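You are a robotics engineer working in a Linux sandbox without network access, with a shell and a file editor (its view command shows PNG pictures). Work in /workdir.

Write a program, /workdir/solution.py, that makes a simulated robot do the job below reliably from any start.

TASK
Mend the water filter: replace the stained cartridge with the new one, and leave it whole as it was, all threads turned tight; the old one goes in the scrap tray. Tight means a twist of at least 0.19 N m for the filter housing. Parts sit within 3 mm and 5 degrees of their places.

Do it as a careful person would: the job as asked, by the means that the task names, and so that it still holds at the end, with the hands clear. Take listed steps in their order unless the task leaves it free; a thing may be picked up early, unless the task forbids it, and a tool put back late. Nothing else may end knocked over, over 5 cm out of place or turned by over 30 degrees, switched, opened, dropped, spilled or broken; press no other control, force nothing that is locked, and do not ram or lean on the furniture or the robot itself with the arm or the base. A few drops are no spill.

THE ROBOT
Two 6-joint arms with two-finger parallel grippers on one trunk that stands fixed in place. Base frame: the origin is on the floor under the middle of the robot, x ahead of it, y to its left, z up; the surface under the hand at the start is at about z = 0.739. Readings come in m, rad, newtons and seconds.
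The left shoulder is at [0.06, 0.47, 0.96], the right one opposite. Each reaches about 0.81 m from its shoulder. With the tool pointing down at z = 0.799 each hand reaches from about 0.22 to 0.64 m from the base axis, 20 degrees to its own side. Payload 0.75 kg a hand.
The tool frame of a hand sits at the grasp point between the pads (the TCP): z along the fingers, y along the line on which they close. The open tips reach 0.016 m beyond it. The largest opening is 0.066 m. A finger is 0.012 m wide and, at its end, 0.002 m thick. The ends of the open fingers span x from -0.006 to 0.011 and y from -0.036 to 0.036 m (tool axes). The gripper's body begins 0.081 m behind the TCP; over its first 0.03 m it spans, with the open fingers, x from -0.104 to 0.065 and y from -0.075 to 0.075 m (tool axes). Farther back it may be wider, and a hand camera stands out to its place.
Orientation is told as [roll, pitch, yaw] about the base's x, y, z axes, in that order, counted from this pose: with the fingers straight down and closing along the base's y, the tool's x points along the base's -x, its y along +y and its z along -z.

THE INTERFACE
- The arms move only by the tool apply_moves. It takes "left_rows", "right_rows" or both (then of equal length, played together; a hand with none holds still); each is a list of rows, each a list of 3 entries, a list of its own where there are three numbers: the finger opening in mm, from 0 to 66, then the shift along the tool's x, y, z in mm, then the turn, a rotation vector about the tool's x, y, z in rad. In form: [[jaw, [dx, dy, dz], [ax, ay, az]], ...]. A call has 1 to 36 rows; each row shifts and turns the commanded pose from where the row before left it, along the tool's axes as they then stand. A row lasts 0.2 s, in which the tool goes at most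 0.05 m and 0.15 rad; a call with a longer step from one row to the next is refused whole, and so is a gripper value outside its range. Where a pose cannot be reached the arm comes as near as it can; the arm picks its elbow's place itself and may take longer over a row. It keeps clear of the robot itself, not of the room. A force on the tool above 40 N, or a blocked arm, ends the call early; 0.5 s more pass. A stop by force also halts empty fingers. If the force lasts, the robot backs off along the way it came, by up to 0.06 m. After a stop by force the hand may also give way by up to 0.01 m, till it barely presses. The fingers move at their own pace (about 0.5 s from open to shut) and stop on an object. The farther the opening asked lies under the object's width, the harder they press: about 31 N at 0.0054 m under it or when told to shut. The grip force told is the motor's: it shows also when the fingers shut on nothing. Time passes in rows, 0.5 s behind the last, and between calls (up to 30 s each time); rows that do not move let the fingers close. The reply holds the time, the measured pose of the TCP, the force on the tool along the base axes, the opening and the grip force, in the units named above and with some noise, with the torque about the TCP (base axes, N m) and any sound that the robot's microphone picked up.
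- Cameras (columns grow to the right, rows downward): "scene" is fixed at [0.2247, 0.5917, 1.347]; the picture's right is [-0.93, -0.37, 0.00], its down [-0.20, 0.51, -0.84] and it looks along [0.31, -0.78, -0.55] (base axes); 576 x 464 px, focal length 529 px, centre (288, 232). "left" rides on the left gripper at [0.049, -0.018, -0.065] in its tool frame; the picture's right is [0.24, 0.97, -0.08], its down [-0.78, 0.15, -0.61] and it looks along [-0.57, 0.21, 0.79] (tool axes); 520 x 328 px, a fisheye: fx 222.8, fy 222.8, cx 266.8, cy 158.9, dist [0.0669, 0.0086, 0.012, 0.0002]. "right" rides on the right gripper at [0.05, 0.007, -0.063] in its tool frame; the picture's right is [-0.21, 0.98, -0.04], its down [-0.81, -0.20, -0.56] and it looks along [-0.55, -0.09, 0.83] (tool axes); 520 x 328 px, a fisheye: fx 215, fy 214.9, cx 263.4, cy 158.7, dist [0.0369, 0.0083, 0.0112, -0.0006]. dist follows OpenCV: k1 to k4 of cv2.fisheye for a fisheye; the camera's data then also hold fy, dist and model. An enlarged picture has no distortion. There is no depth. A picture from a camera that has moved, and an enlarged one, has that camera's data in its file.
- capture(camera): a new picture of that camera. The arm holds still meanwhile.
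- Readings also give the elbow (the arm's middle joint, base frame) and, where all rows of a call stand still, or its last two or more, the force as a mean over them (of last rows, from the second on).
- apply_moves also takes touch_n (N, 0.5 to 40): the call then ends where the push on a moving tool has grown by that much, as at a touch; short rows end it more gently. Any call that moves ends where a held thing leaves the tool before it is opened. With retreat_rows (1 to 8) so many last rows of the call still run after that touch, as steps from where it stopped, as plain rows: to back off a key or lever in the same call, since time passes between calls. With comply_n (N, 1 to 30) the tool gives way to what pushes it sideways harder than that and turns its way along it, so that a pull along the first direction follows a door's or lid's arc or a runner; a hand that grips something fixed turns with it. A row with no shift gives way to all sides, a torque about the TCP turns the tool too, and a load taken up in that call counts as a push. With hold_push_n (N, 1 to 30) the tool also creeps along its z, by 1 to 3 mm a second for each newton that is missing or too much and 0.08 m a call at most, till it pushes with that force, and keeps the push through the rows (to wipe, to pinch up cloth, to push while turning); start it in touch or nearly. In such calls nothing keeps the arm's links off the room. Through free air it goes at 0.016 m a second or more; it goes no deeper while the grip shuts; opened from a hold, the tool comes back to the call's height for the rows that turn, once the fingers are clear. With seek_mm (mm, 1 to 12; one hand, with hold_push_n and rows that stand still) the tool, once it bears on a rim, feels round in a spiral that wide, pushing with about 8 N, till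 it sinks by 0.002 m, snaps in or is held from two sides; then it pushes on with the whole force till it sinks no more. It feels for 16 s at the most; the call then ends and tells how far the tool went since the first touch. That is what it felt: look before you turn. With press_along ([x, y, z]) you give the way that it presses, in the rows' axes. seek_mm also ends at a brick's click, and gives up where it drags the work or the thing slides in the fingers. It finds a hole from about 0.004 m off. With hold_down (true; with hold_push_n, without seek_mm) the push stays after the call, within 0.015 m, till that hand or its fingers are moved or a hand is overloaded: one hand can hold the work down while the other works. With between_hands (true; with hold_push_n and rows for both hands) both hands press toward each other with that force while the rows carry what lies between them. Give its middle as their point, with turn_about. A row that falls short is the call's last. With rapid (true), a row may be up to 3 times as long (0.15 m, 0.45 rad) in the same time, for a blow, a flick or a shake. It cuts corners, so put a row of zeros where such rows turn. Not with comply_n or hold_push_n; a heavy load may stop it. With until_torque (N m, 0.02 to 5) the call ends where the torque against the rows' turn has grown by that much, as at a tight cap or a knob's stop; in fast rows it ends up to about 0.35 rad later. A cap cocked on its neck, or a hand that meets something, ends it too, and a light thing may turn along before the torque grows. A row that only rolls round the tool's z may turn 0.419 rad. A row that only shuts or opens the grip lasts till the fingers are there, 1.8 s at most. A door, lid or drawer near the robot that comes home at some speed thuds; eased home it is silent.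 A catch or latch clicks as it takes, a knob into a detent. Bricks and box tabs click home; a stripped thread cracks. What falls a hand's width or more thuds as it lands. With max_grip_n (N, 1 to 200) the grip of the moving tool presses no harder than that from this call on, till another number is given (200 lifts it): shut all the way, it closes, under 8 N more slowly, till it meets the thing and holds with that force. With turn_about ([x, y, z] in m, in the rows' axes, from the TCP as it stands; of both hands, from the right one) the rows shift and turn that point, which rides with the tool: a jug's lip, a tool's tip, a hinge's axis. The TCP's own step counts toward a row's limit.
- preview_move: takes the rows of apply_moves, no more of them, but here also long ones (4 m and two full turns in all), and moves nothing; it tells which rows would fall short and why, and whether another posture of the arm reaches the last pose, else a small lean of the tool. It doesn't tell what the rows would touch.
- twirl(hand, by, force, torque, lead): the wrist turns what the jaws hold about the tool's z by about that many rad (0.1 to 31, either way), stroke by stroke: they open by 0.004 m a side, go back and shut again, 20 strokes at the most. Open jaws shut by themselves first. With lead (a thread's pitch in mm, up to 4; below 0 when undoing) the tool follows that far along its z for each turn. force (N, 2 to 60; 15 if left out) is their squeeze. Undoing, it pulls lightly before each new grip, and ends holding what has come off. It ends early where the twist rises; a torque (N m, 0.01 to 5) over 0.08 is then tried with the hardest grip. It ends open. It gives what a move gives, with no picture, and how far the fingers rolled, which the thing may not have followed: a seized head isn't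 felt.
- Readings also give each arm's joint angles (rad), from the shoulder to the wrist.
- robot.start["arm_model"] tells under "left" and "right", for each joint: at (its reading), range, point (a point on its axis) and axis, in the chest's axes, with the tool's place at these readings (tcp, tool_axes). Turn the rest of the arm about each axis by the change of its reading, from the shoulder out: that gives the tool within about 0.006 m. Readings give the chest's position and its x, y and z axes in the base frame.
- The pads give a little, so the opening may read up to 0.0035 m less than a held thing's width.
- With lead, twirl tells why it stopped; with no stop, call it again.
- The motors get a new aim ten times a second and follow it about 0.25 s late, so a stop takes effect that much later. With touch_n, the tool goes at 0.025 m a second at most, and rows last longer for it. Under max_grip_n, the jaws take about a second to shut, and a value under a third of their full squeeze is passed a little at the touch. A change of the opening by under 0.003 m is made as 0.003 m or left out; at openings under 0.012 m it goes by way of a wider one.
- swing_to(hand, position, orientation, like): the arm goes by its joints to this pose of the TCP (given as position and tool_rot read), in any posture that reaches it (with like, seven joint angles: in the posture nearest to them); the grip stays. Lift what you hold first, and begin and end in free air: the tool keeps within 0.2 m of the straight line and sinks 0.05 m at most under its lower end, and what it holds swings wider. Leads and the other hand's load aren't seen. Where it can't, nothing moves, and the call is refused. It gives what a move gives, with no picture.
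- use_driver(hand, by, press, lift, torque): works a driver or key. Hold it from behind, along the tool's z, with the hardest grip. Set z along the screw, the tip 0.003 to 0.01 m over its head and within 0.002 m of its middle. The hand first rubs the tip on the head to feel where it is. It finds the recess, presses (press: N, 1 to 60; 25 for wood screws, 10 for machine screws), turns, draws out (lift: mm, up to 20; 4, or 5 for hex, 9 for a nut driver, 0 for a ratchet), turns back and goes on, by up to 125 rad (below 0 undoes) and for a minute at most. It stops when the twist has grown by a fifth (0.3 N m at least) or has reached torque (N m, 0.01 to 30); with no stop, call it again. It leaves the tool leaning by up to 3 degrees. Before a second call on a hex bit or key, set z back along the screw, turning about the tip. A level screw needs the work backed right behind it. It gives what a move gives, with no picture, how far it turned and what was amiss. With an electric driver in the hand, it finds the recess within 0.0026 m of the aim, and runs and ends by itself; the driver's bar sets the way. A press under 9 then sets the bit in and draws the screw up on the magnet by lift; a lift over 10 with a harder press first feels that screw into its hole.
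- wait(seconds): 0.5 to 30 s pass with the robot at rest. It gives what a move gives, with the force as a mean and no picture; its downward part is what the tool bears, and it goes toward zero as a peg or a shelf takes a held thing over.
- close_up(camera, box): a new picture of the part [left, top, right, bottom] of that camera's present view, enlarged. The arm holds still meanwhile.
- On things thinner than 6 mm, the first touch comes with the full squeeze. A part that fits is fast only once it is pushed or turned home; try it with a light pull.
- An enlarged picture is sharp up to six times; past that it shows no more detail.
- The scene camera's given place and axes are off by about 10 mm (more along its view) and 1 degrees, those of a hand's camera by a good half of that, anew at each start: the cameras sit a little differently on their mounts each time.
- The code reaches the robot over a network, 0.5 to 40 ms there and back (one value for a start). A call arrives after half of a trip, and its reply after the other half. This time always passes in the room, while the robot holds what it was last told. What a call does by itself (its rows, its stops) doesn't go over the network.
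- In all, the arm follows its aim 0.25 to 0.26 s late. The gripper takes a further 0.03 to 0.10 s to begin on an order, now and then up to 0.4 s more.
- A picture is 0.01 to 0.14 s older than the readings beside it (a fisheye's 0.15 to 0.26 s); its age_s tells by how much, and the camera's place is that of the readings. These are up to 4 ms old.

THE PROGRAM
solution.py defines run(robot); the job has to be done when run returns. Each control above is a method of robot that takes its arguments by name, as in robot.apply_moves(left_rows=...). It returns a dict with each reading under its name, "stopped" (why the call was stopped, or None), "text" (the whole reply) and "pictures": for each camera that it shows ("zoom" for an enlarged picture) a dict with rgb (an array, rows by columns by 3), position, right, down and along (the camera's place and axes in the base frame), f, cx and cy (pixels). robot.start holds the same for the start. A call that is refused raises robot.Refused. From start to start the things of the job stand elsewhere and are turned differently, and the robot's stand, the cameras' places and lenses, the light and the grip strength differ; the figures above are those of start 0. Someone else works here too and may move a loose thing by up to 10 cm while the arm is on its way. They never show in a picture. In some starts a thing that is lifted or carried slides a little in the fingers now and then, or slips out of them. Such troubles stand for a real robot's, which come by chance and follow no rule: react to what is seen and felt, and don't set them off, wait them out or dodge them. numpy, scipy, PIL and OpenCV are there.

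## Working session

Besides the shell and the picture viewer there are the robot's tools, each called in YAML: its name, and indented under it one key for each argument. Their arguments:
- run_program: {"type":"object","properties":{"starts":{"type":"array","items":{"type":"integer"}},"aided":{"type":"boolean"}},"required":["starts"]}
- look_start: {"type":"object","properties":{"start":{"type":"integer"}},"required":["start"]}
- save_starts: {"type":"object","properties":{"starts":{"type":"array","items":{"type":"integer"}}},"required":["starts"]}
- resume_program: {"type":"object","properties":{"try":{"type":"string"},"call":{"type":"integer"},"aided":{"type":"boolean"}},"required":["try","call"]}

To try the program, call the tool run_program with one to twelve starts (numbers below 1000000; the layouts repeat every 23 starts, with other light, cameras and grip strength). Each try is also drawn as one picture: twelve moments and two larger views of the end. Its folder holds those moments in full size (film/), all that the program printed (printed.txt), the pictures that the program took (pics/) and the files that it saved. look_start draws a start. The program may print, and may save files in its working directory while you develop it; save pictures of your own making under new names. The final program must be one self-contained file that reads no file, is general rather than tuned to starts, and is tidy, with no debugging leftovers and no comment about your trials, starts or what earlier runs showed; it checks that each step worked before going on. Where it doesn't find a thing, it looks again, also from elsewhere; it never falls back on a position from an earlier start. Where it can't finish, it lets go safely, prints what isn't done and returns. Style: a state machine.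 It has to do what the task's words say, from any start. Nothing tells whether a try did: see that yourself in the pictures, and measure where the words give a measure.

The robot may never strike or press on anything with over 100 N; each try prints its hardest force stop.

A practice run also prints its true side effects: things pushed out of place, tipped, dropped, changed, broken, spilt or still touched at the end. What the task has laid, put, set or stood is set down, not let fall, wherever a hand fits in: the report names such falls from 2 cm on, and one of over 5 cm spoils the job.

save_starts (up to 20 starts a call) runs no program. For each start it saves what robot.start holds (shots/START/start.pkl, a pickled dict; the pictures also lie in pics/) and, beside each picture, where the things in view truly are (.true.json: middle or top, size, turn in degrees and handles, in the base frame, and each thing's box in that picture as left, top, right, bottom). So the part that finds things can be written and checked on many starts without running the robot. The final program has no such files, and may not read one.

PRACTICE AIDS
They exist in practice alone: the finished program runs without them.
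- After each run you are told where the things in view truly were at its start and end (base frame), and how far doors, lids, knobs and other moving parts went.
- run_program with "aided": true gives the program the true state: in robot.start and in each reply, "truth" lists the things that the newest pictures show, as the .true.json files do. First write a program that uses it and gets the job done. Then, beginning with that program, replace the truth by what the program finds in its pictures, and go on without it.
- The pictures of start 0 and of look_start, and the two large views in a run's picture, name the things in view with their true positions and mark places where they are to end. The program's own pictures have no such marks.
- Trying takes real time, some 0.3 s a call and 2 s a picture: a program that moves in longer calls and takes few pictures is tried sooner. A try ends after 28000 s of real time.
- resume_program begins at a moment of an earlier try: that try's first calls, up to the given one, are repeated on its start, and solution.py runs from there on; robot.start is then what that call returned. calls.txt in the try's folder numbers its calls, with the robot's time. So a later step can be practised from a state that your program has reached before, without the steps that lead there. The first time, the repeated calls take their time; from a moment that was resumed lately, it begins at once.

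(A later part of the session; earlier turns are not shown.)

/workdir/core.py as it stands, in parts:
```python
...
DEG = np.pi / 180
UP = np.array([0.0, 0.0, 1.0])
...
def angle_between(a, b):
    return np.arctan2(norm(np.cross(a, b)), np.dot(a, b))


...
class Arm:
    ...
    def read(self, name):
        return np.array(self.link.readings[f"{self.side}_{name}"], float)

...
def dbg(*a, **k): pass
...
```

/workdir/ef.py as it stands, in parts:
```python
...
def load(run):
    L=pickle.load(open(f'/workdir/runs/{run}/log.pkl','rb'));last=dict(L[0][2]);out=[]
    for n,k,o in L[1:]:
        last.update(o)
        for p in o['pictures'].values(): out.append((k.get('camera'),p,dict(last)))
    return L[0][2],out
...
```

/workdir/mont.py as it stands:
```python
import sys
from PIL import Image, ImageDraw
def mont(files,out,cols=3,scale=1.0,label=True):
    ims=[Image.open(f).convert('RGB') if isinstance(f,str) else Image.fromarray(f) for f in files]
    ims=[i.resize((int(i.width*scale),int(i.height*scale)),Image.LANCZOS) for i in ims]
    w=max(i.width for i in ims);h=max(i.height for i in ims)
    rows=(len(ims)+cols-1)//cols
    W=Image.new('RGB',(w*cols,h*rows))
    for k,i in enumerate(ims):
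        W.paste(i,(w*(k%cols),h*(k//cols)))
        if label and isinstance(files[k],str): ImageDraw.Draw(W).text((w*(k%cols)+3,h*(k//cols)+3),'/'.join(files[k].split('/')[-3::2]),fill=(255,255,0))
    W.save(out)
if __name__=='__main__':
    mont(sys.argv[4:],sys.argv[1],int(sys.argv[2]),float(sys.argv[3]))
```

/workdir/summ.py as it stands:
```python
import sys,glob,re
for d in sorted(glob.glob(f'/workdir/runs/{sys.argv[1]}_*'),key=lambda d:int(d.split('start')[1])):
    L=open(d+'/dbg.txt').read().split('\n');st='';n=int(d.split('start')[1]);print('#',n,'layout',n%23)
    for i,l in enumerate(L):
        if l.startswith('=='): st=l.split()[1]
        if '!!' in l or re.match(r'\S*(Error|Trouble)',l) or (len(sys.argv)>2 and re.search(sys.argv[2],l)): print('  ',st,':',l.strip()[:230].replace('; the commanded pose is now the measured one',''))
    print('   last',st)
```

run_program:
  starts: [238,239,240,241,253,254,255,256,257,258,259,260]

```text
start 238: the program ran to its end; ended at 614 s after 471 calls; force stops 0; side effects: none; picture: runs/038_start238/film.png
truly, at the start (base frame, m): new cartridge middle [0.425, -0.164, 0.782], turned -61.0 degrees; centring cap middle [0.426, -0.069, 0.869], turned -107.0 degrees; filter housing middle [0.426, -0.069, 0.825], turned -107.0 degrees; stained cartridge middle [0.426, -0.069, 0.814], turned -107.0 degrees; scrap top [0.539, 0.22, 0.734], turned -95.0 degrees; water filter middle [0.451, -0.017, 0.822], turned -107.0 degrees; scrap tray middle [0.539, 0.22, 0.748], turned -95.0 degrees
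truly, at the end (base frame, m): new cartridge middle [0.426, -0.069, 0.814], turned -54.0 degrees; centring cap middle [0.426, -0.069, 0.869], turned -109.0 degrees; filter housing middle [0.426, -0.069, 0.825], turned -175.0 degrees; stained cartridge middle [0.537, 0.218, 0.753], turned -5.0 degrees; scrap top [0.539, 0.22, 0.734], turned -95.0 degrees; scrap tray middle [0.539, 0.22, 0.748], turned -95.0 degrees; water filter middle [0.451, -0.017, 0.822], turned -107.0 degrees; top nut middle [0.424, 0.493, 0.74], turned -91.0 degrees
The housing is tightened with 0.37 N m.
The filter is mended and the stained cartridge is in the scrap tray.

start 239: the program ran to its end; ended at 611 s after 455 calls; force stops 0; side effects: none; picture: runs/038_start239/film.png
truly, at the start (base frame, m): new cartridge middle [0.44, -0.335, 0.794], turned 145.0 degrees; filter housing middle [0.447, -0.127, 0.839], turned -110.0 degrees; stained cartridge middle [0.447, -0.127, 0.827], turned -110.0 degrees; scrap top [0.628, 0.116, 0.744], turned -100.0 degrees; water filter middle [0.475, -0.074, 0.836], turned -110.0 degrees
truly, at the end (base frame, m): new cartridge middle [0.447, -0.127, 0.827], turned 167.0 degrees; filter housing middle [0.447, -0.127, 0.839], turned 111.0 degrees; stained cartridge middle [0.623, 0.118, 0.764], turned -10.0 degrees; scrap top [0.623, 0.118, 0.744], turned -100.0 degrees; water filter middle [0.475, -0.074, 0.836], turned -110.0 degrees; top nut middle [0.543, 0.373, 0.749], turned -124.0 degrees
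The housing is tightened with 0.41 N m.
The filter is mended and the stained cartridge is in the scrap tray.

start 240: the program ran to its end; ended at 712 s after 524 calls; force stops 0; side effects: none; picture: runs/038_start240/film.png
truly, at the start (base frame, m): new cartridge middle [0.284, -0.213, 0.808], turned 32.0 degrees; centring cap middle [0.431, -0.064, 0.907], turned -99.0 degrees; filter housing middle [0.431, -0.064, 0.858], turned -99.0 degrees; stained cartridge middle [0.431, -0.064, 0.845], turned -99.0 degrees; scrap top [0.56, 0.241, 0.753], turned -102.0 degrees; water filter middle [0.45, -0.001, 0.854], turned -99.0 degrees; scrap tray middle [0.56, 0.241, 0.766], turned -102.0 degrees
truly, at the end (base frame, m): new cartridge middle [0.431, -0.064, 0.845], turned 31.0 degrees; centring cap middle [0.43, -0.064, 0.907], turned -99.0 degrees; filter housing middle [0.431, -0.064, 0.858], turned 108.0 degrees; stained cartridge middle [0.548, 0.241, 0.775], turned -11.0 degrees; scrap top [0.56, 0.241, 0.753], turned -102.0 degrees; water filter middle [0.45, -0.001, 0.854], turned -99.0 degrees; scrap tray middle [0.56, 0.241, 0.766], turned -102.0 degrees; thrust collar middle [0.402, 0.515, 0.755], turned -44.0 degrees; top nut middle [0.46, 0.528, 0.759], turned -44.0 degrees
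fit_housing: the right arm was stopped: stopped in row 6 (right hand): the held thing left the tool; the commanded pose is now the measured one
The housing is tightened with 0.36 N m.
The filter is mended and the stained cartridge is in the scrap tray.

start 241: the program ran to its end; ended at 650 s after 491 calls; force stops 0; side effects: none; picture: runs/038_start241/film.png
truly, at the start (base frame, m): new cartridge middle [0.482, -0.308, 0.79], turned 85.0 degrees; filter housing middle [0.434, -0.108, 0.836], turned -100.0 degrees; stained cartridge middle [0.434, -0.108, 0.824], turned -100.0 degrees; scrap top [0.529, 0.176, 0.74], turned -83.0 degrees; water filter middle [0.452, -0.049, 0.833], turned -100.0 degrees; scrap tray middle [0.529, 0.176, 0.753], turned -83.0 degrees; top nut middle [0.468, 0.424, 0.746], turned -122.0 degrees
truly, at the end (base frame, m): new cartridge middle [0.435, -0.109, 0.824], turned 109.0 degrees; filter housing middle [0.435, -0.109, 0.836], turned -1.0 degrees; stained cartridge middle [0.52, 0.174, 0.76], turned 7.0 degrees; scrap top [0.529, 0.176, 0.74], turned -83.0 degrees; scrap tray middle [0.529, 0.176, 0.753], turned -83.0 degrees; water filter middle [0.453, -0.05, 0.833], turned -99.0 degrees; top nut middle [0.468, 0.424, 0.746], turned -122.0 degrees
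take_cap: the centring cap is not seen where it was
The housing is tightened with 0.38 N m.
The filter is mended and the stained cartridge is in the scrap tray.

start 253: the program ran to its end; ended at 574 s after 436 calls; force stops 0; side effects: none; picture: runs/038_start253/film.png
truly, at the start (base frame, m): new cartridge middle [0.537, -0.31, 0.793], turned -6.0 degrees; filter housing middle [0.458, -0.142, 0.838], turned -104.0 degrees; stained cartridge middle [0.458, -0.142, 0.826], turned -104.0 degrees; scrap top [0.566, 0.132, 0.743], turned -92.0 degrees; water filter middle [0.481, -0.087, 0.835], turned -104.0 degrees; scrap tray middle [0.566, 0.132, 0.757], turned -92.0 degrees
truly, at the end (base frame, m): new cartridge middle [0.458, -0.142, 0.826], turned 14.0 degrees; filter housing middle [0.458, -0.142, 0.838], turned 140.0 degrees; stained cartridge middle [0.565, 0.134, 0.763], turned -2.0 degrees; scrap top [0.566, 0.132, 0.743], turned -92.0 degrees; water filter middle [0.481, -0.087, 0.835], turned -104.0 degrees; top nut middle [0.442, 0.423, 0.749], turned -125.0 degrees; scrap tray middle [0.566, 0.132, 0.757], turned -92.0 degrees; ring burr middle [0.433, 0.535, 0.75], turned -41.0 degrees
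The housing is tightened with 0.37 N m.
The filter is mended and the stained cartridge is in the scrap tray.

start 254: the program ran to its end; ended at 605 s after 455 calls; force stops 0; side effects: none; picture: runs/038_start254/film.png
truly, at the start (base frame, m): new cartridge middle [0.459, -0.201, 0.796], turned -101.0 degrees; filter housing middle [0.463, -0.073, 0.842], turned -92.0 degrees; stained cartridge middle [0.463, -0.073, 0.83], turned -92.0 degrees; scrap top [0.447, 0.217, 0.746], turned -90.0 degrees; water filter middle [0.474, -0.012, 0.839], turned -92.0 degrees; scrap tray middle [0.447, 0.217, 0.76], turned -90.0 degrees
truly, at the end (base frame, m): new cartridge middle [0.467, -0.074, 0.83], turned -88.0 degrees; filter housing middle [0.467, -0.074, 0.842], turned 93.0 degrees; stained cartridge middle [0.436, 0.209, 0.766], turned 0.0 degrees; scrap top [0.447, 0.217, 0.746], turned -90.0 degrees; scrap tray middle [0.447, 0.217, 0.76], turned -90.0 degrees; top nut middle [0.439, 0.468, 0.751], turned -78.0 degrees; water filter middle [0.476, -0.013, 0.839], turned -90.0 degrees; thrust collar middle [0.45, 0.539, 0.747], turned -39.0 degrees
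The housing is tightened with 0.39 N m.
The filter is mended and the stained cartridge is in the scrap tray.

start 255: the program ran to its end; ended at 572 s after 436 calls; force stops 0; side effects: none; picture: runs/038_start255/film.png
truly, at the start (base frame, m): new cartridge middle [0.56, -0.259, 0.79], turned -85.0 degrees; filter housing middle [0.45, -0.116, 0.835], turned -67.0 degrees; stained cartridge middle [0.45, -0.116, 0.823], turned -67.0 degrees; scrap top [0.432, 0.159, 0.741], turned -95.0 degrees; scrap tray middle [0.432, 0.159, 0.755], turned -95.0 degrees; water filter middle [0.434, -0.058, 0.832], turned -67.0 degrees; top nut middle [0.378, 0.392, 0.746], turned -107.0 degrees
truly, at the end (base frame, m): new cartridge middle [0.45, -0.116, 0.823], turned -66.0 degrees; filter housing middle [0.45, -0.116, 0.835], turned 86.0 degrees; stained cartridge middle [0.429, 0.16, 0.761], turned -4.0 degrees; scrap top [0.432, 0.159, 0.741], turned -95.0 degrees; top nut middle [0.378, 0.392, 0.746], turned -107.0 degrees; scrap tray middle [0.432, 0.159, 0.755], turned -95.0 degrees; water filter middle [0.434, -0.058, 0.832], turned -67.0 degrees; crank grip middle [0.428, 0.457, 0.756], turned -120.0 degrees; thrust collar middle [0.354, 0.514, 0.742], turned -145.0 degrees
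The housing is tightened with 0.37 N m.
The filter is mended and the stained cartridge is in the scrap tray.

start 256: the program ran to its end; ended at 569 s after 437 calls; force stops 0; side effects: none; picture: runs/038_start256/film.png
truly, at the start (base frame, m): new cartridge middle [0.281, -0.221, 0.786], turned -78.0 degrees; filter housing middle [0.371, -0.132, 0.831], turned -92.0 degrees; stained cartridge middle [0.371, -0.132, 0.819], turned -92.0 degrees; scrap top [0.489, 0.16, 0.737], turned -81.0 degrees; water filter middle [0.381, -0.073, 0.828], turned -92.0 degrees; scrap tray middle [0.489, 0.16, 0.751], turned -81.0 degrees; sample bag middle [0.481, -0.574, 0.821]; leaflet middle [0.613, -0.211, 0.858], turned -88.0 degrees; sample bag middle [0.526, -0.708, 0.821]; top nut middle [0.456, 0.4, 0.741], turned -82.0 degrees
truly, at the end (base frame, m): new cartridge middle [0.371, -0.132, 0.819], turned -80.0 degrees; centring cap middle [0.37, -0.132, 0.876], turned -92.0 degrees; filter housing middle [0.371, -0.132, 0.831], turned -120.0 degrees; stained cartridge middle [0.477, 0.158, 0.756], turned 10.0 degrees; scrap top [0.489, 0.16, 0.737], turned -81.0 degrees; water filter middle [0.381, -0.073, 0.828], turned -92.0 degrees; scrap tray middle [0.489, 0.16, 0.751], turned -81.0 degrees; top nut middle [0.456, 0.4, 0.741], turned -82.0 degrees; leaflet middle [0.613, -0.211, 0.858], turned -88.0 degrees; thrust collar middle [0.378, 0.448, 0.738], turned -84.0 degrees; crank grip middle [0.5, 0.492, 0.752], turned -98.0 degrees
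The housing is tightened with 0.36 N m.
The filter is mended and the stained cartridge is in the scrap tray.

start 257: the program ran to its end; ended at 629 s after 452 calls; force stops 0; side effects: none; picture: runs/038_start257/film.png
truly, at the start (base frame, m): new cartridge middle [0.551, -0.317, 0.797], turned -87.0 degrees; filter housing middle [0.43, -0.136, 0.847], turned -104.0 degrees; stained cartridge middle [0.43, -0.136, 0.833], turned -104.0 degrees; scrap top [0.546, 0.155, 0.742], turned -92.0 degrees; water filter middle [0.455, -0.074, 0.843], turned -104.0 degrees; scrap tray middle [0.546, 0.155, 0.756], turned -92.0 degrees
truly, at the end (base frame, m): new cartridge middle [0.43, -0.136, 0.833], turned -62.0 degrees; filter housing middle [0.43, -0.136, 0.847], turned 170.0 degrees; stained cartridge middle [0.549, 0.154, 0.763], turned -1.0 degrees; scrap top [0.546, 0.155, 0.742], turned -92.0 degrees; water filter middle [0.455, -0.074, 0.843], turned -104.0 degrees; scrap tray middle [0.546, 0.155, 0.756], turned -92.0 degrees; thrust collar middle [0.475, 0.477, 0.743], turned -125.0 degrees; top nut middle [0.539, 0.444, 0.747], turned -51.0 degrees
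park: the right arm was stopped: stopped in row 14 (right hand): the held thing left the tool; the commanded pose is now the measured one
The housing is tightened with 0.36 N m.
The filter is mended and the stained cartridge is in the scrap tray.

start 258: the program ran to its end; ended at 613 s after 466 calls; force stops 0; side effects: none; picture: runs/038_start258/film.png
truly, at the start (base frame, m): new cartridge middle [0.459, -0.221, 0.79], turned 56.0 degrees; filter housing middle [0.382, -0.095, 0.839], turned -102.0 degrees; stained cartridge middle [0.382, -0.095, 0.826], turned -102.0 degrees; scrap top [0.443, 0.188, 0.735], turned -79.0 degrees; scrap tray middle [0.443, 0.188, 0.748], turned -79.0 degrees; water filter middle [0.405, -0.033, 0.835], turned -102.0 degrees; leaflet middle [0.666, 0.066, 0.866], turned -93.0 degrees
truly, at the end (base frame, m): new cartridge middle [0.383, -0.095, 0.826], turned 74.0 degrees; filter housing middle [0.383, -0.095, 0.839], turned 80.0 degrees; stained cartridge middle [0.433, 0.184, 0.757], turned 11.0 degrees; scrap top [0.443, 0.188, 0.735], turned -79.0 degrees; scrap tray middle [0.443, 0.188, 0.748], turned -79.0 degrees; water filter middle [0.405, -0.034, 0.835], turned -102.0 degrees; top nut middle [0.324, 0.479, 0.741], turned -67.0 degrees; sample bag middle [0.568, -0.5, 0.818]; thrust collar middle [0.321, 0.538, 0.737], turned -76.0 degrees
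The housing is tightened with 0.36 N m.
The filter is mended and the stained cartridge is in the scrap tray.

start 259: the program ran to its end; ended at 563 s after 426 calls; force stops 0; side effects: none; picture: runs/038_start259/film.png
truly, at the start (base frame, m): new cartridge middle [0.42, -0.335, 0.789], turned -47.0 degrees; filter housing middle [0.458, -0.097, 0.834], turned -90.0 degrees; stained cartridge middle [0.458, -0.097, 0.822], turned -90.0 degrees; scrap top [0.62, 0.22, 0.74], turned -95.0 degrees; water filter middle [0.466, -0.038, 0.831], turned -90.0 degrees; sample bag middle [0.597, -0.535, 0.817]; leaflet middle [0.7, -0.127, 0.863], turned -76.0 degrees; scrap tray middle [0.62, 0.22, 0.753], turned -95.0 degrees; caddy shelf middle [0.426, -0.678, 0.754], turned -171.0 degrees; sample bag middle [0.674, -0.647, 0.817]
truly, at the end (base frame, m): new cartridge middle [0.46, -0.098, 0.822], turned -25.0 degrees; filter housing middle [0.46, -0.098, 0.834], turned 158.0 degrees; stained cartridge middle [0.616, 0.214, 0.76], turned -5.0 degrees; scrap top [0.62, 0.22, 0.74], turned -95.0 degrees; water filter middle [0.467, -0.038, 0.831], turned -89.0 degrees; crank grip middle [0.526, 0.47, 0.755], turned -114.0 degrees
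The housing is tightened with 0.37 N m.
The filter is mended and the stained cartridge is in the scrap tray.

start 260: the program ran to its end; ended at 618 s after 466 calls; force stops 0; side effects: none; picture: runs/038_start260/film.png
truly, at the start (base frame, m): new cartridge middle [0.457, -0.209, 0.792], turned 117.0 degrees; filter housing middle [0.414, -0.119, 0.836], turned -86.0 degrees; stained cartridge middle [0.414, -0.119, 0.824], turned -86.0 degrees; scrap top [0.497, 0.196, 0.744], turned -82.0 degrees; water filter middle [0.417, -0.06, 0.833], turned -86.0 degrees; scrap tray middle [0.497, 0.196, 0.758], turned -82.0 degrees
truly, at the end (base frame, m): new cartridge middle [0.414, -0.119, 0.824], turned 128.0 degrees; filter housing middle [0.414, -0.119, 0.836], turned -170.0 degrees; stained cartridge middle [0.492, 0.194, 0.764], turned 8.0 degrees; scrap top [0.497, 0.196, 0.744], turned -82.0 degrees; water filter middle [0.417, -0.06, 0.833], turned -86.0 degrees; scrap tray middle [0.497, 0.196, 0.758], turned -82.0 degrees; top nut middle [0.438, 0.416, 0.749], turned -59.0 degrees; thrust collar middle [0.413, 0.509, 0.745], turned -60.0 degrees; crank grip middle [0.489, 0.497, 0.758], turned -96.0 degrees
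The housing is tightened with 0.37 N m.
The filter is mended and the stained cartridge is in the scrap tray.
```

```bash
cd /workdir && python summ.py 038 'dropped|found|slid|caught' | head -80; cat after.sh; ./after.sh 038_start241 "== take_cap" 25 170; cat ov.py
```

```text
# 238 layout 8
   hand_over : slid [-3.66 -0.24  1.65]
   screw_on : !! call 436 574.8 ['stopped in row 19 (right hand): the torque grew by the amount asked']
   last report
# 239 layout 9
   hand_over : slid [-5.1  -0.46 -0.2 ]
   screw_on : !! call 420 573.5 ['stopped in row 28 (right hand): the torque grew by the amount asked']
   last report
# 240 layout 10
   take_housing : slid [1.33 0.74 6.27]
   fit_new : slid [ 3.62  0.38 -0.18]
   fit_housing : !! call 339 454.3 ['stopped in row 6 (right hand): the held thing left the tool']
   fit_housing : Trouble the right arm was stopped: stopped in row 6 (right hand): the held thing left the tool
   recover : dropped housing foot [ -57.95 -236.76  152.86]
   search : found housing fallen over (array([ 306.43, -205.32,  781.41]), array([-0.58,  0.81, -0.  ]))
   screw_on : !! call 482 664.8 ['stopped in row 14 (right hand): the torque grew by the amount asked']
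   last report
# 241 layout 11
   take_housing : slid [-3.92 -0.58 -0.06]
   take_cap : Trouble the centring cap is not seen where it was
   search : found centring cap on the filter (array([421.  , -91.57, 869.  ]), array([0., 0., 1.]))
   screw_on : !! call 451 606.5 ['stopped in row 3 (right hand): the torque grew by the amount asked']
   last report
# 253 layout 0
   take_housing : slid [-3.57 -0.01  0.07]
   hand_over : slid [-6.29  0.66 -0.4 ]
   screw_on : !! call 403 538.0 ['stopped in row 25 (right hand): the torque grew by the amount asked']
   last report
# 254 layout 1
   screw_on : !! call 417 562.1 ['stopped in row 31 (right hand): the torque grew by the amount asked']
   last report
# 255 layout 2
   screw_on : !! call 402 534.4 ['stopped in row 36 (right hand): the torque grew by the amount asked']
   last report
# 256 layout 3
   take_housing : slid [-4.78 -0.82 -0.2 ]
   hand_over : slid [-3.46 -0.06  0.77]
   screw_on : !! call 397 526.7 ['stopped in row 13 (right hand): the torque grew by the amount asked']
   tighten : !! call 433 563.5 ["right hand out of reach, approached as far as the arm can: row 1 (row 1: the arm can't take that pose from this posture; short by 0.0 m and 0.052 rad)"]
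   last report
# 257 layout 4
   park : !! call 178 244.8 ['heard: thud', 'stopped in row 14 (right hand): the held thing left the tool']
   park : Trouble the right arm was stopped: stopped in row 14 (right hand): the held thing left the tool
   recover : dropped centring cap foot [-105.3  -135.64   51.59]
   search : found centring cap standing on the table (array([ 325.2, -260.8,  741.9]), array([0., 0., 1.]))
   hand_over : slid [-5.39 -0.26 -0.05]
   fit_new : slid [ 2.61 -3.57  1.11]
   screw_on : !! call 420 593.8 ['stopped in row 23 (right hand): the torque grew by the amount asked']
   last report
# 258 layout 5
   hand_over : slid [-4.09 -0.94  0.37]
   screw_on : !! call 433 579.0 ['stopped in row 31 (right hand): the torque grew by the amount asked']
   last report
# 259 layout 6
   hand_over : slid [-5.27  1.28 -0.42]
   screw_on : !! call 390 525.1 ['stopped in row 23 (right hand): the torque grew by the amount asked']
   last report
# 260 layout 7
   hand_over : slid [-3.94 -0.53 -0.2 ]
   screw_on : !! call 424 573.4 ['stopped in row 21 (right hand): the torque grew by the amount asked']
   tighten : !! call 462 612.0 ["right hand out of reach, approached as far as the arm can: row 1 (row 1: the arm can't take that pose from this posture; short by 0.0 m and 0.052 rad)"]
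   last report
#!/bin/bash
# after.sh RUN pattern nlines
awk -v p="$2" '$0~p{f=1} f' /workdir/runs/*$1/dbg.txt | grep -v '^$' | sed 's/np.float64//g; s/array//g; s/\([0-9]\.[0-9][0-9]\)[0-9]*/\1/g; s/  */ /g; s/centring //; s/; the commanded pose is now the measured one//' | cut -c1-${4:-150} | head -$3
== take_cap 203.3
 pic 36 top new cartridgeTrue [1.] [27] 
 pic 36 top housingTrue [1.] [31] 
 pic 37 filter [0. 0.71] [ 0 143] 
 pic 37 top capFalse [0. 0.42] [ 0 86] 
 pic 37 top capFalse [0. 0.43] [ 0 86] 
Trouble the cap is not seen where it was
== recover 211.4
== search 217.0
 pic 38 search filter [0.98] [112] 
 pic 39 filter [0. 0.99] [ 0 141] 
 pic 39 top capTrue [0. 0.82] [ 0 84] 
found cap on the filter (([421. , -91.57, 869. ]), ([0., 0., 1.]))
== take_cap 223.6
 pic 40 top new cartridgeTrue [1.] [27] 
 pic 40 top housingFalse [1.] [13] 
 pic 40 top housingFalse [0.18] [28] 
 pic 40 top housingFalse [0.15] [33] 
 pic 40 top housingFalse [1.] [13] 
 pic 40 top housingFalse [0.37] [27] 
 pic 41 filter [0. 0.99] [ 0 144] 
 pic 41 top capTrue [0. 0.82] [ 0 88] 
 grasp miss [ 1.57 0.57 -29.32] [-0.03 -0.43 -0.17]
 pic 42 filter [0. 0.98] [ 0 151] 
 pic 42 top capTrue [0. 0.83] [ 0 109] 
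import sys,glob
from mont import mont
run=sorted(glob.glob(f'/workdir/runs/*{sys.argv[1]}'))[-1]
fs=[f'{run}/ov/{int(a.rstrip("m")):03d}{"_m" if a.endswith("m") else ""}.jpg' for a in sys.argv[2:]]
mont(fs,'/tmp/a.png',min(len(fs),3) if len(fs)<7 else 4,1 if len(fs)<7 else .8,False)
```

View /workdir/runs/038_start240/film.png

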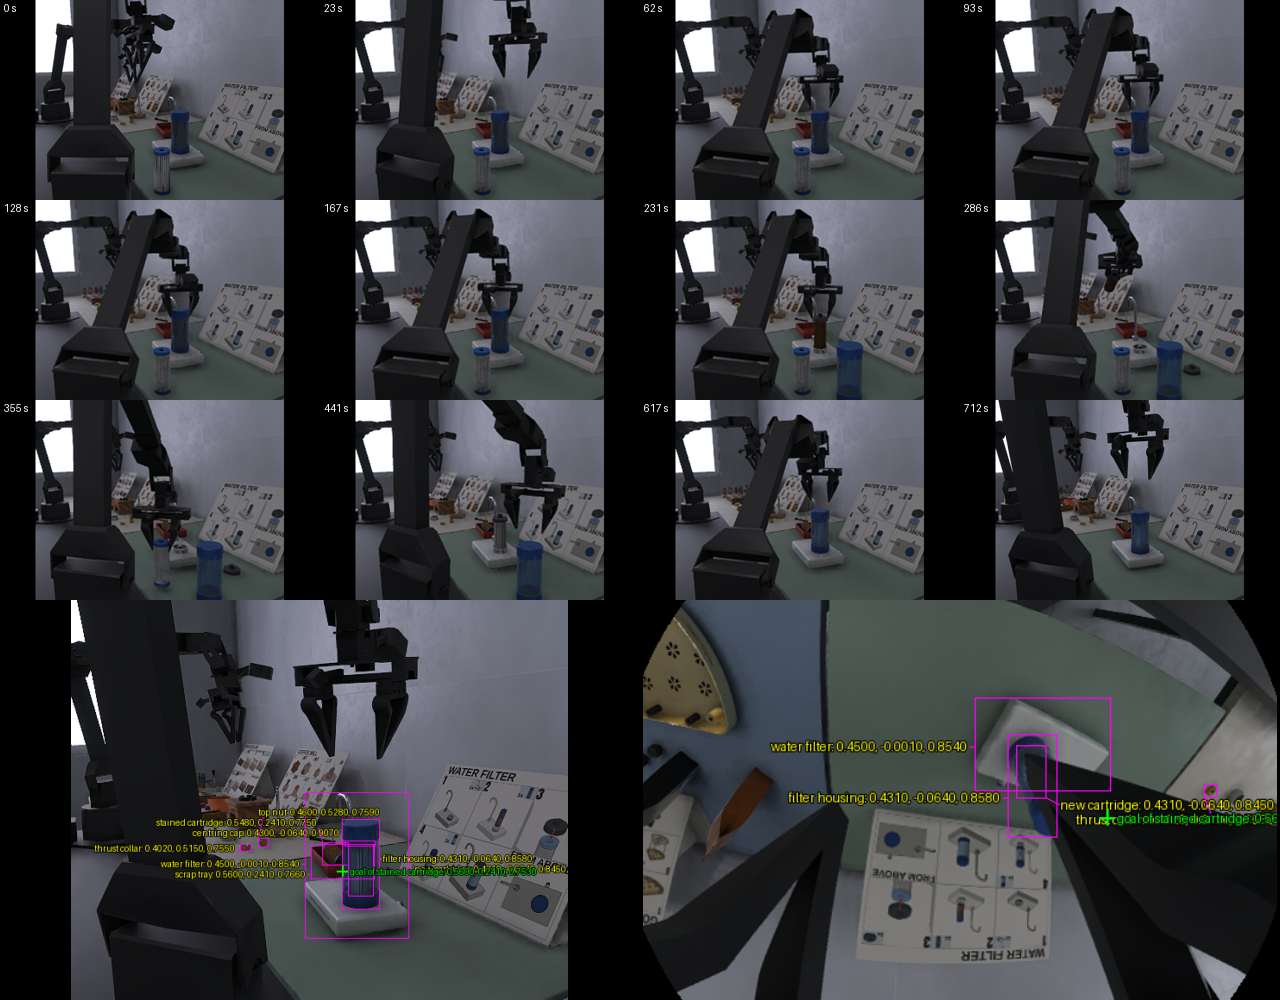

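```bash
cd /workdir && grep -n "^base\|slack" runs/038_start241/dbg.txt | head -3; ./after.sh 038_start241 "== take_housing" 50 170 | head -50; python ov.py 038_start241 36 37 39 40
```

```text
13:base [419.69 -90.63 729.56] 1.0213719422680405 [ 0.    0.37  0.22  4.88  0.62 -0.07]
22:left slack [ 0.   -0.16 -0.19 -4.54 -1.85  2.72] [453.97 -95.74 738.78] 0.36870260870712074
== take_housing 140.0
 pic 22 top new cartridgeTrue [1.] [27] 
 pic 23 filter [0. 0.98] [ 0 130] 
 pic 23 top housingTrue [1.] [88] 
 grasp miss [ -1.1 -2.45 -22.68] [ 0.71 -0.52 -0.14]
 pic 24 filter [0. 0.98] [ 0 127] 
 pic 24 top housingTrue [1.] [98] 
 grasp miss [0.01 0.4 1.8 ] [-0.18 0. 0.07]
 pic 25 held housing [0.96 1. ] [93 18] 
 pic 25 filter [0. 0. 0. 1.] [ 0 0 0 125] 
 pic 26 held housing [0.96 1. ] [101 15] 
 slid [-3.92 -0.58 -0.06]
 pic 26 filter [0. 0. 0. 1.] [ 0 0 0 111] 
tug 6.81 13.59 6.72 4
 pic 27 held housing [0.96 1. ] [101 14] 
 pic 27 filter [0. 0. 0. 1.] [ 0 0 0 102] 
 lift [ 2.09 -2.4 21.32]
 pic 28 held housing [0.96 1. ] [101 14] 
 pic 28 filter [0. 0. 0. 0.98] [ 0 0 0 105] 
 lift [ 0.72 0.81 37.82]
 pic 29 held housing [1. 1.] [98 14] 
 pic 29 filter [0. 0. 0. 0.96] [ 0 0 0 98] 
 lift [ 0. -0.52 58.55]
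 pic 30 held housing [1. 1.] [98 14] 
 pic 30 filter [0. 0. 0. 0.96] [ 0 0 0 91] 
 lift [ 1.06 -0.62 75.54]
 pic 31 held housing [1. 1.] [101 14] 
 pic 31 filter [0. 0. 0. 0.91] [ 0 0 0 91] 
 lift [-1.36 0.37 99.4 ]
 pic 32 held housing [1. 1.] [98 15] 
 pic 32 filter [0. 0. 0. 0.91] [ 0 0 0 86] 
 lift [ 1.71 0.05 111.18]
== park 183.4
 pic 33 held housing [0.95 1. ] [101 15] 
spot housing [306. 8. 729.56]
 pic 34 held housing [0.97 1. ] [98 14] 
-0.9/0.1 -1.3/0.3 0.2/0.6 0.8/0.2 0.4/0.3 0.8/1.9 3.3/8.6 pic 35 top housingTrue [1.] [86] 
== take_cap 203.3
 pic 36 top new cartridgeTrue [1.] [27] 
 pic 36 top housingTrue [1.] [31] 
 pic 37 filter [0. 0.71] [ 0 143] 
 pic 37 top capFalse [0. 0.42] [ 0 86] 
 pic 37 top capFalse [0. 0.43] [ 0 86] 
Trouble the cap is not seen where it was
== recover 211.4
== search 217.0
 pic 38 search filter [0.98] [112] 
 pic 39 filter [0. 0.99] [ 0 141] 
 pic 39 top capTrue [0. 0.82] [ 0 84] 
found cap on the filter (([421. , -91.57, 869. ]), ([0., 0., 1.]))
```

View /tmp/a.png

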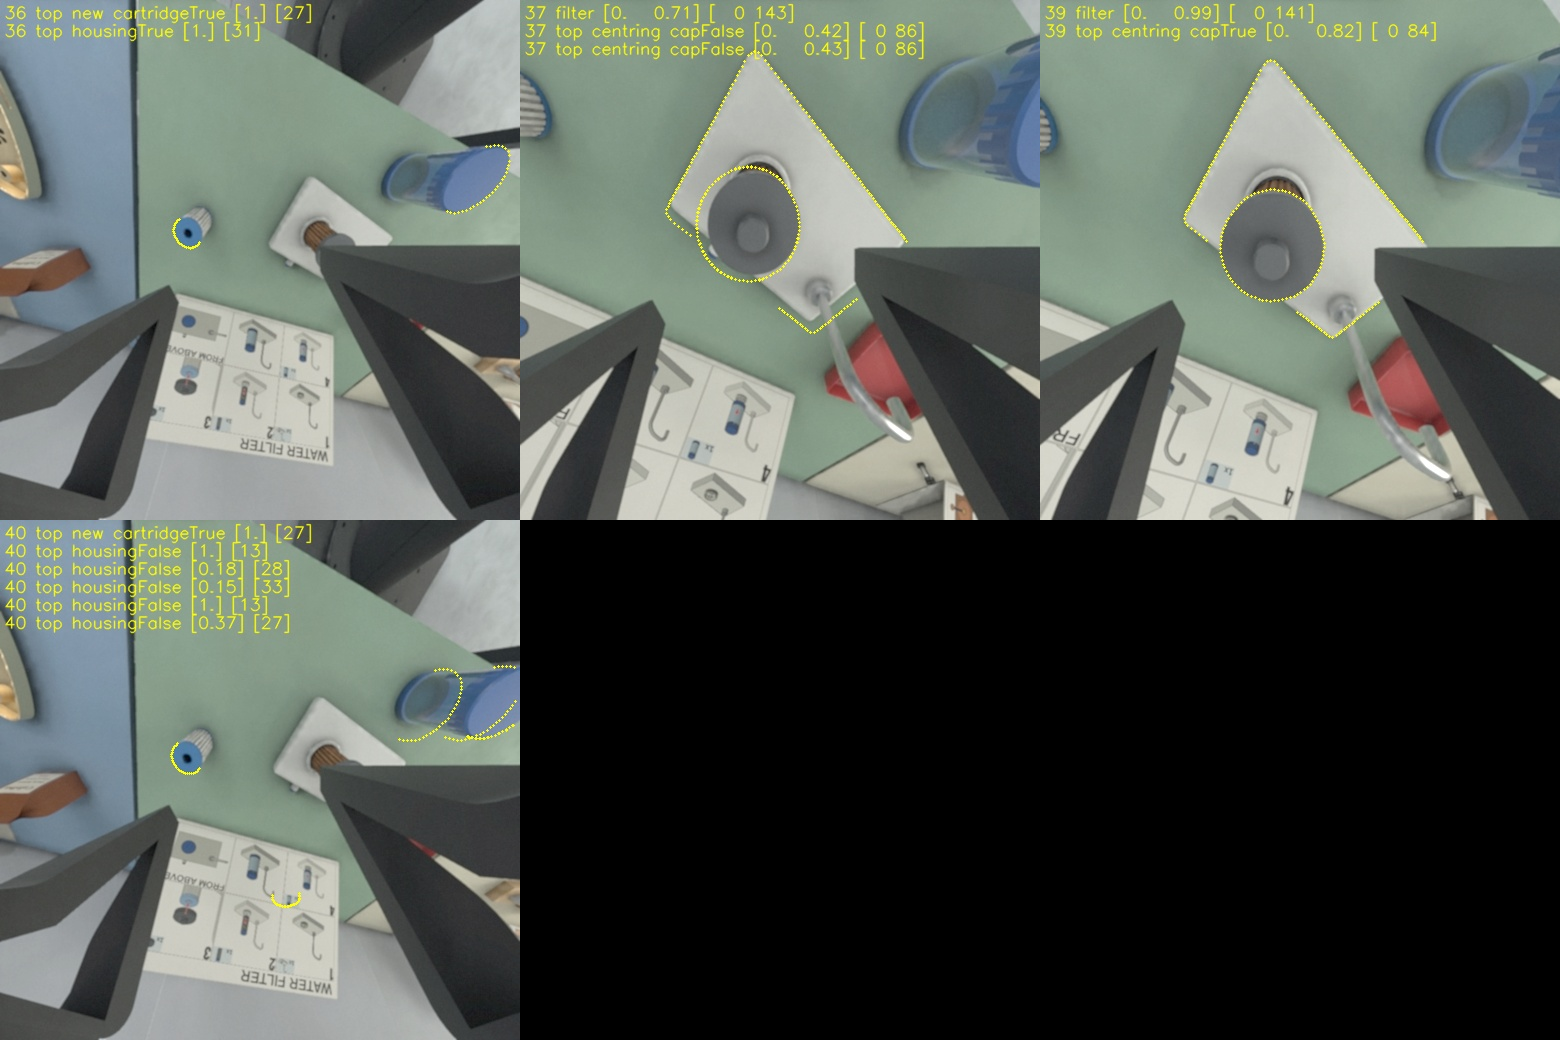

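```bash
cd /workdir && cat off.py | head -40; python - <<'E'
import pickle,numpy as np,glob
from core import *
np.set_printoptions(precision=1,suppress=True)
F=pickle.load(open('runs/038_start241/fits.pkl','rb'))
for n,tag,sh,p,cam,cov in F:
    if tag=='filter' and 22<n<44: print(n,p[:3,3],round(angle_between(p[:3,2],UP)/DEG,1))
import re
for d in sorted(glob.glob('runs/03[5-8]_*')):
    F=pickle.load(open(d+'/fits.pkl','rb'))
    z=np.array([p[2,3] for n,tag,sh,p,cam,cov in F if tag=='filter'])
    L=open(d+'/dbg.txt').read()
    sh=[float(m.split()[-1]) for m in re.findall(r'pic \d+ filter \[([^\]]*)\]',L)]
    if len(z): print(d[5:],np.round([z.min()-z[0],z.max()-z[0]]),np.sort(sh)[:3]*100,end=' | ')
E
```

```text
"""offline helpers: replay a logged picture into core.Arm"""
import pickle, numpy as np, cv2
from core import *
from geo import bright
from mont import mont
np.set_printoptions(precision=2,suppress=True,linewidth=170)
class Fake:
    Refused=KeyError
    def __init__(s,run):
        s.log=pickle.load(open(f'/workdir/runs/{run}/log.pkl','rb'));s.start=s.log[0][2];s.pics=[];last=dict(s.start);s.T={}
        for i,(n,k,o) in enumerate(s.log):
            last.update(o)
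            for t in o.get('truth',[]): s.T[t['name']]=t
            if i and o['pictures']: s.pics.append((i,k.get('camera'),dict(last),dict(s.T)))
    def at(s,k): s.k=k; return s.pics[k][3]
    def close_up(s,**k): return s.pics[s.k][2]
def draw(view,items,sc=1,covers=()):
    im=cv2.resize(bright(view.rgb),None,fx=sc,fy=sc,interpolation=cv2.INTER_CUBIC)
    for shape,frame in items:
        for pts,n in view.outline(shape,frame,covers):
            for a in (view.pixels(carry(frame,pts))+.5)*sc-.5: cv2.circle(im,tuple(np.round(a).astype(int)),0 if sc<1.5 else 1,(255,255,0),-1)
    return im

Fake.wait=lambda s,**k:s.pics[s.k][2]

import glob,re
def logged(pat,tag,step=1):
    for d in sorted(glob.glob(f'/workdir/runs/{pat}')):
        try: fits=pickle.load(open(d+'/fits.pkl','rb'))
        except FileNotFoundError: continue
        fits=[f for f in fits if re.search(tag,f[1])][::step]
        if not fits: continue
        F=Fake(d.split('/')[-1])
        for n,t,shape,frame,cam,covers in fits:
            v=View(F.pics[n][2]['pictures']['zoom'],cam); v.covers=covers
            yield d.split('/')[-1],n,t,[Piece(c,p,lambda _,k=k:k) for c,p,k in shape],frame,v
23 [419.8 -91.7 729.2] 0.3
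24 [420.  -91.7 729. ] 0.2
25 [420.  -91.7 729.5] 0.3
26 [420.  -91.4 729.5] 0.4
27 [421.2 -90.4 739.1] 0.4
28 [422.6 -89.2 746.4] 0.4
29 [423.3 -88.5 749.8] 0.4
30 [423.6 -88.4 752.4] 0.3
31 [423.5 -87.7 756.4] 0.4
32 [423.6 -88.1 760.1] 0.4
37 [422.9 -88.9 749.4] 0.2
39 [420.1 -91.7 729.1] 0.4
41 [419.9 -91.7 729.3] 0.4
42 [419.9 -91.7 729.3] 0.3
43 [419.5 -91.8 729.2] 0.1
035_start192 [-1.  1.] [97. 97. 97.] | 035_start194 [-2.  2.] [97. 97. 97.] | 035_start195 [-1.  1.] [97. 97. 97.] | 035_start207 [-2.  1.] [96. 96. 96.] | 035_start208 [-1.  2.] [96. 97. 97.] | 035_start209 [-1.  2.] [95. 96. 96.] | 036_start210 [-1.  1.] [96. 96. 96.] | 036_start211 [-1.  1.] [96. 97. 97.] | 036_start212 [-1.  1.] [96. 97. 97.] | 036_start213 [-2.  1.] [96. 97. 97.] | 036_start214 [-2.  0.] [96. 96. 96.] | 036_start215 [-1.  2.] [95. 96. 96.] | 036_start216 [-1.  1.] [96. 97. 97.] | 036_start217 [-0.  2.] [97. 97. 97.] | 036_start218 [-1.  1.] [97. 97. 97.] | 036_start230 [-1.  1.] [96. 96. 96.] | 037_start216 [-2.  1.] [96. 97. 97.] | 037_start231 [-1.  2.] [96. 97. 97.] | 037_start232 [-0.  1.] [95. 95. 97.] | 037_start233 [0. 1.] [97. 97. 97.] | 037_start234 [-0.  1.] [97. 97. 97.] | 037_start235 [-1.  1.] [97. 97. 97.] | 037_start236 [-0.  2.] [98. 99. 99.] | 037_start237 [-0.  2.] [95. 95. 96.] | 038_start238 [-1.  2.] [96. 96. 97.] | 038_start239 [-1.  1.] [95. 96. 96.] | 038_start240 [-1.  2.] [93. 97. 97.] | 038_start241 [-1. 31.] [71. 91. 91.] | 038_start253 [-1.  1.] [95. 95. 97.] | 038_start254 [-1.  3.] [97. 97. 97.] | 038_start255 [-0.  2.] [95. 96. 96.] | 038_start256 [-1.  1.] [97. 97. 97.] | 038_start257 [-1.  1.] [96. 96. 97.] | 038_start258 [-1.  1.] [96. 96. 97.] | 038_start259 [-2.  1.] [96. 97. 97.] | 038_start260 [-2.  1.] [96. 97. 97.] | 
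```

```bash
cd /workdir && python ov.py 038_start241 25 26 27 28 30 32
```

```text
(no output)
```

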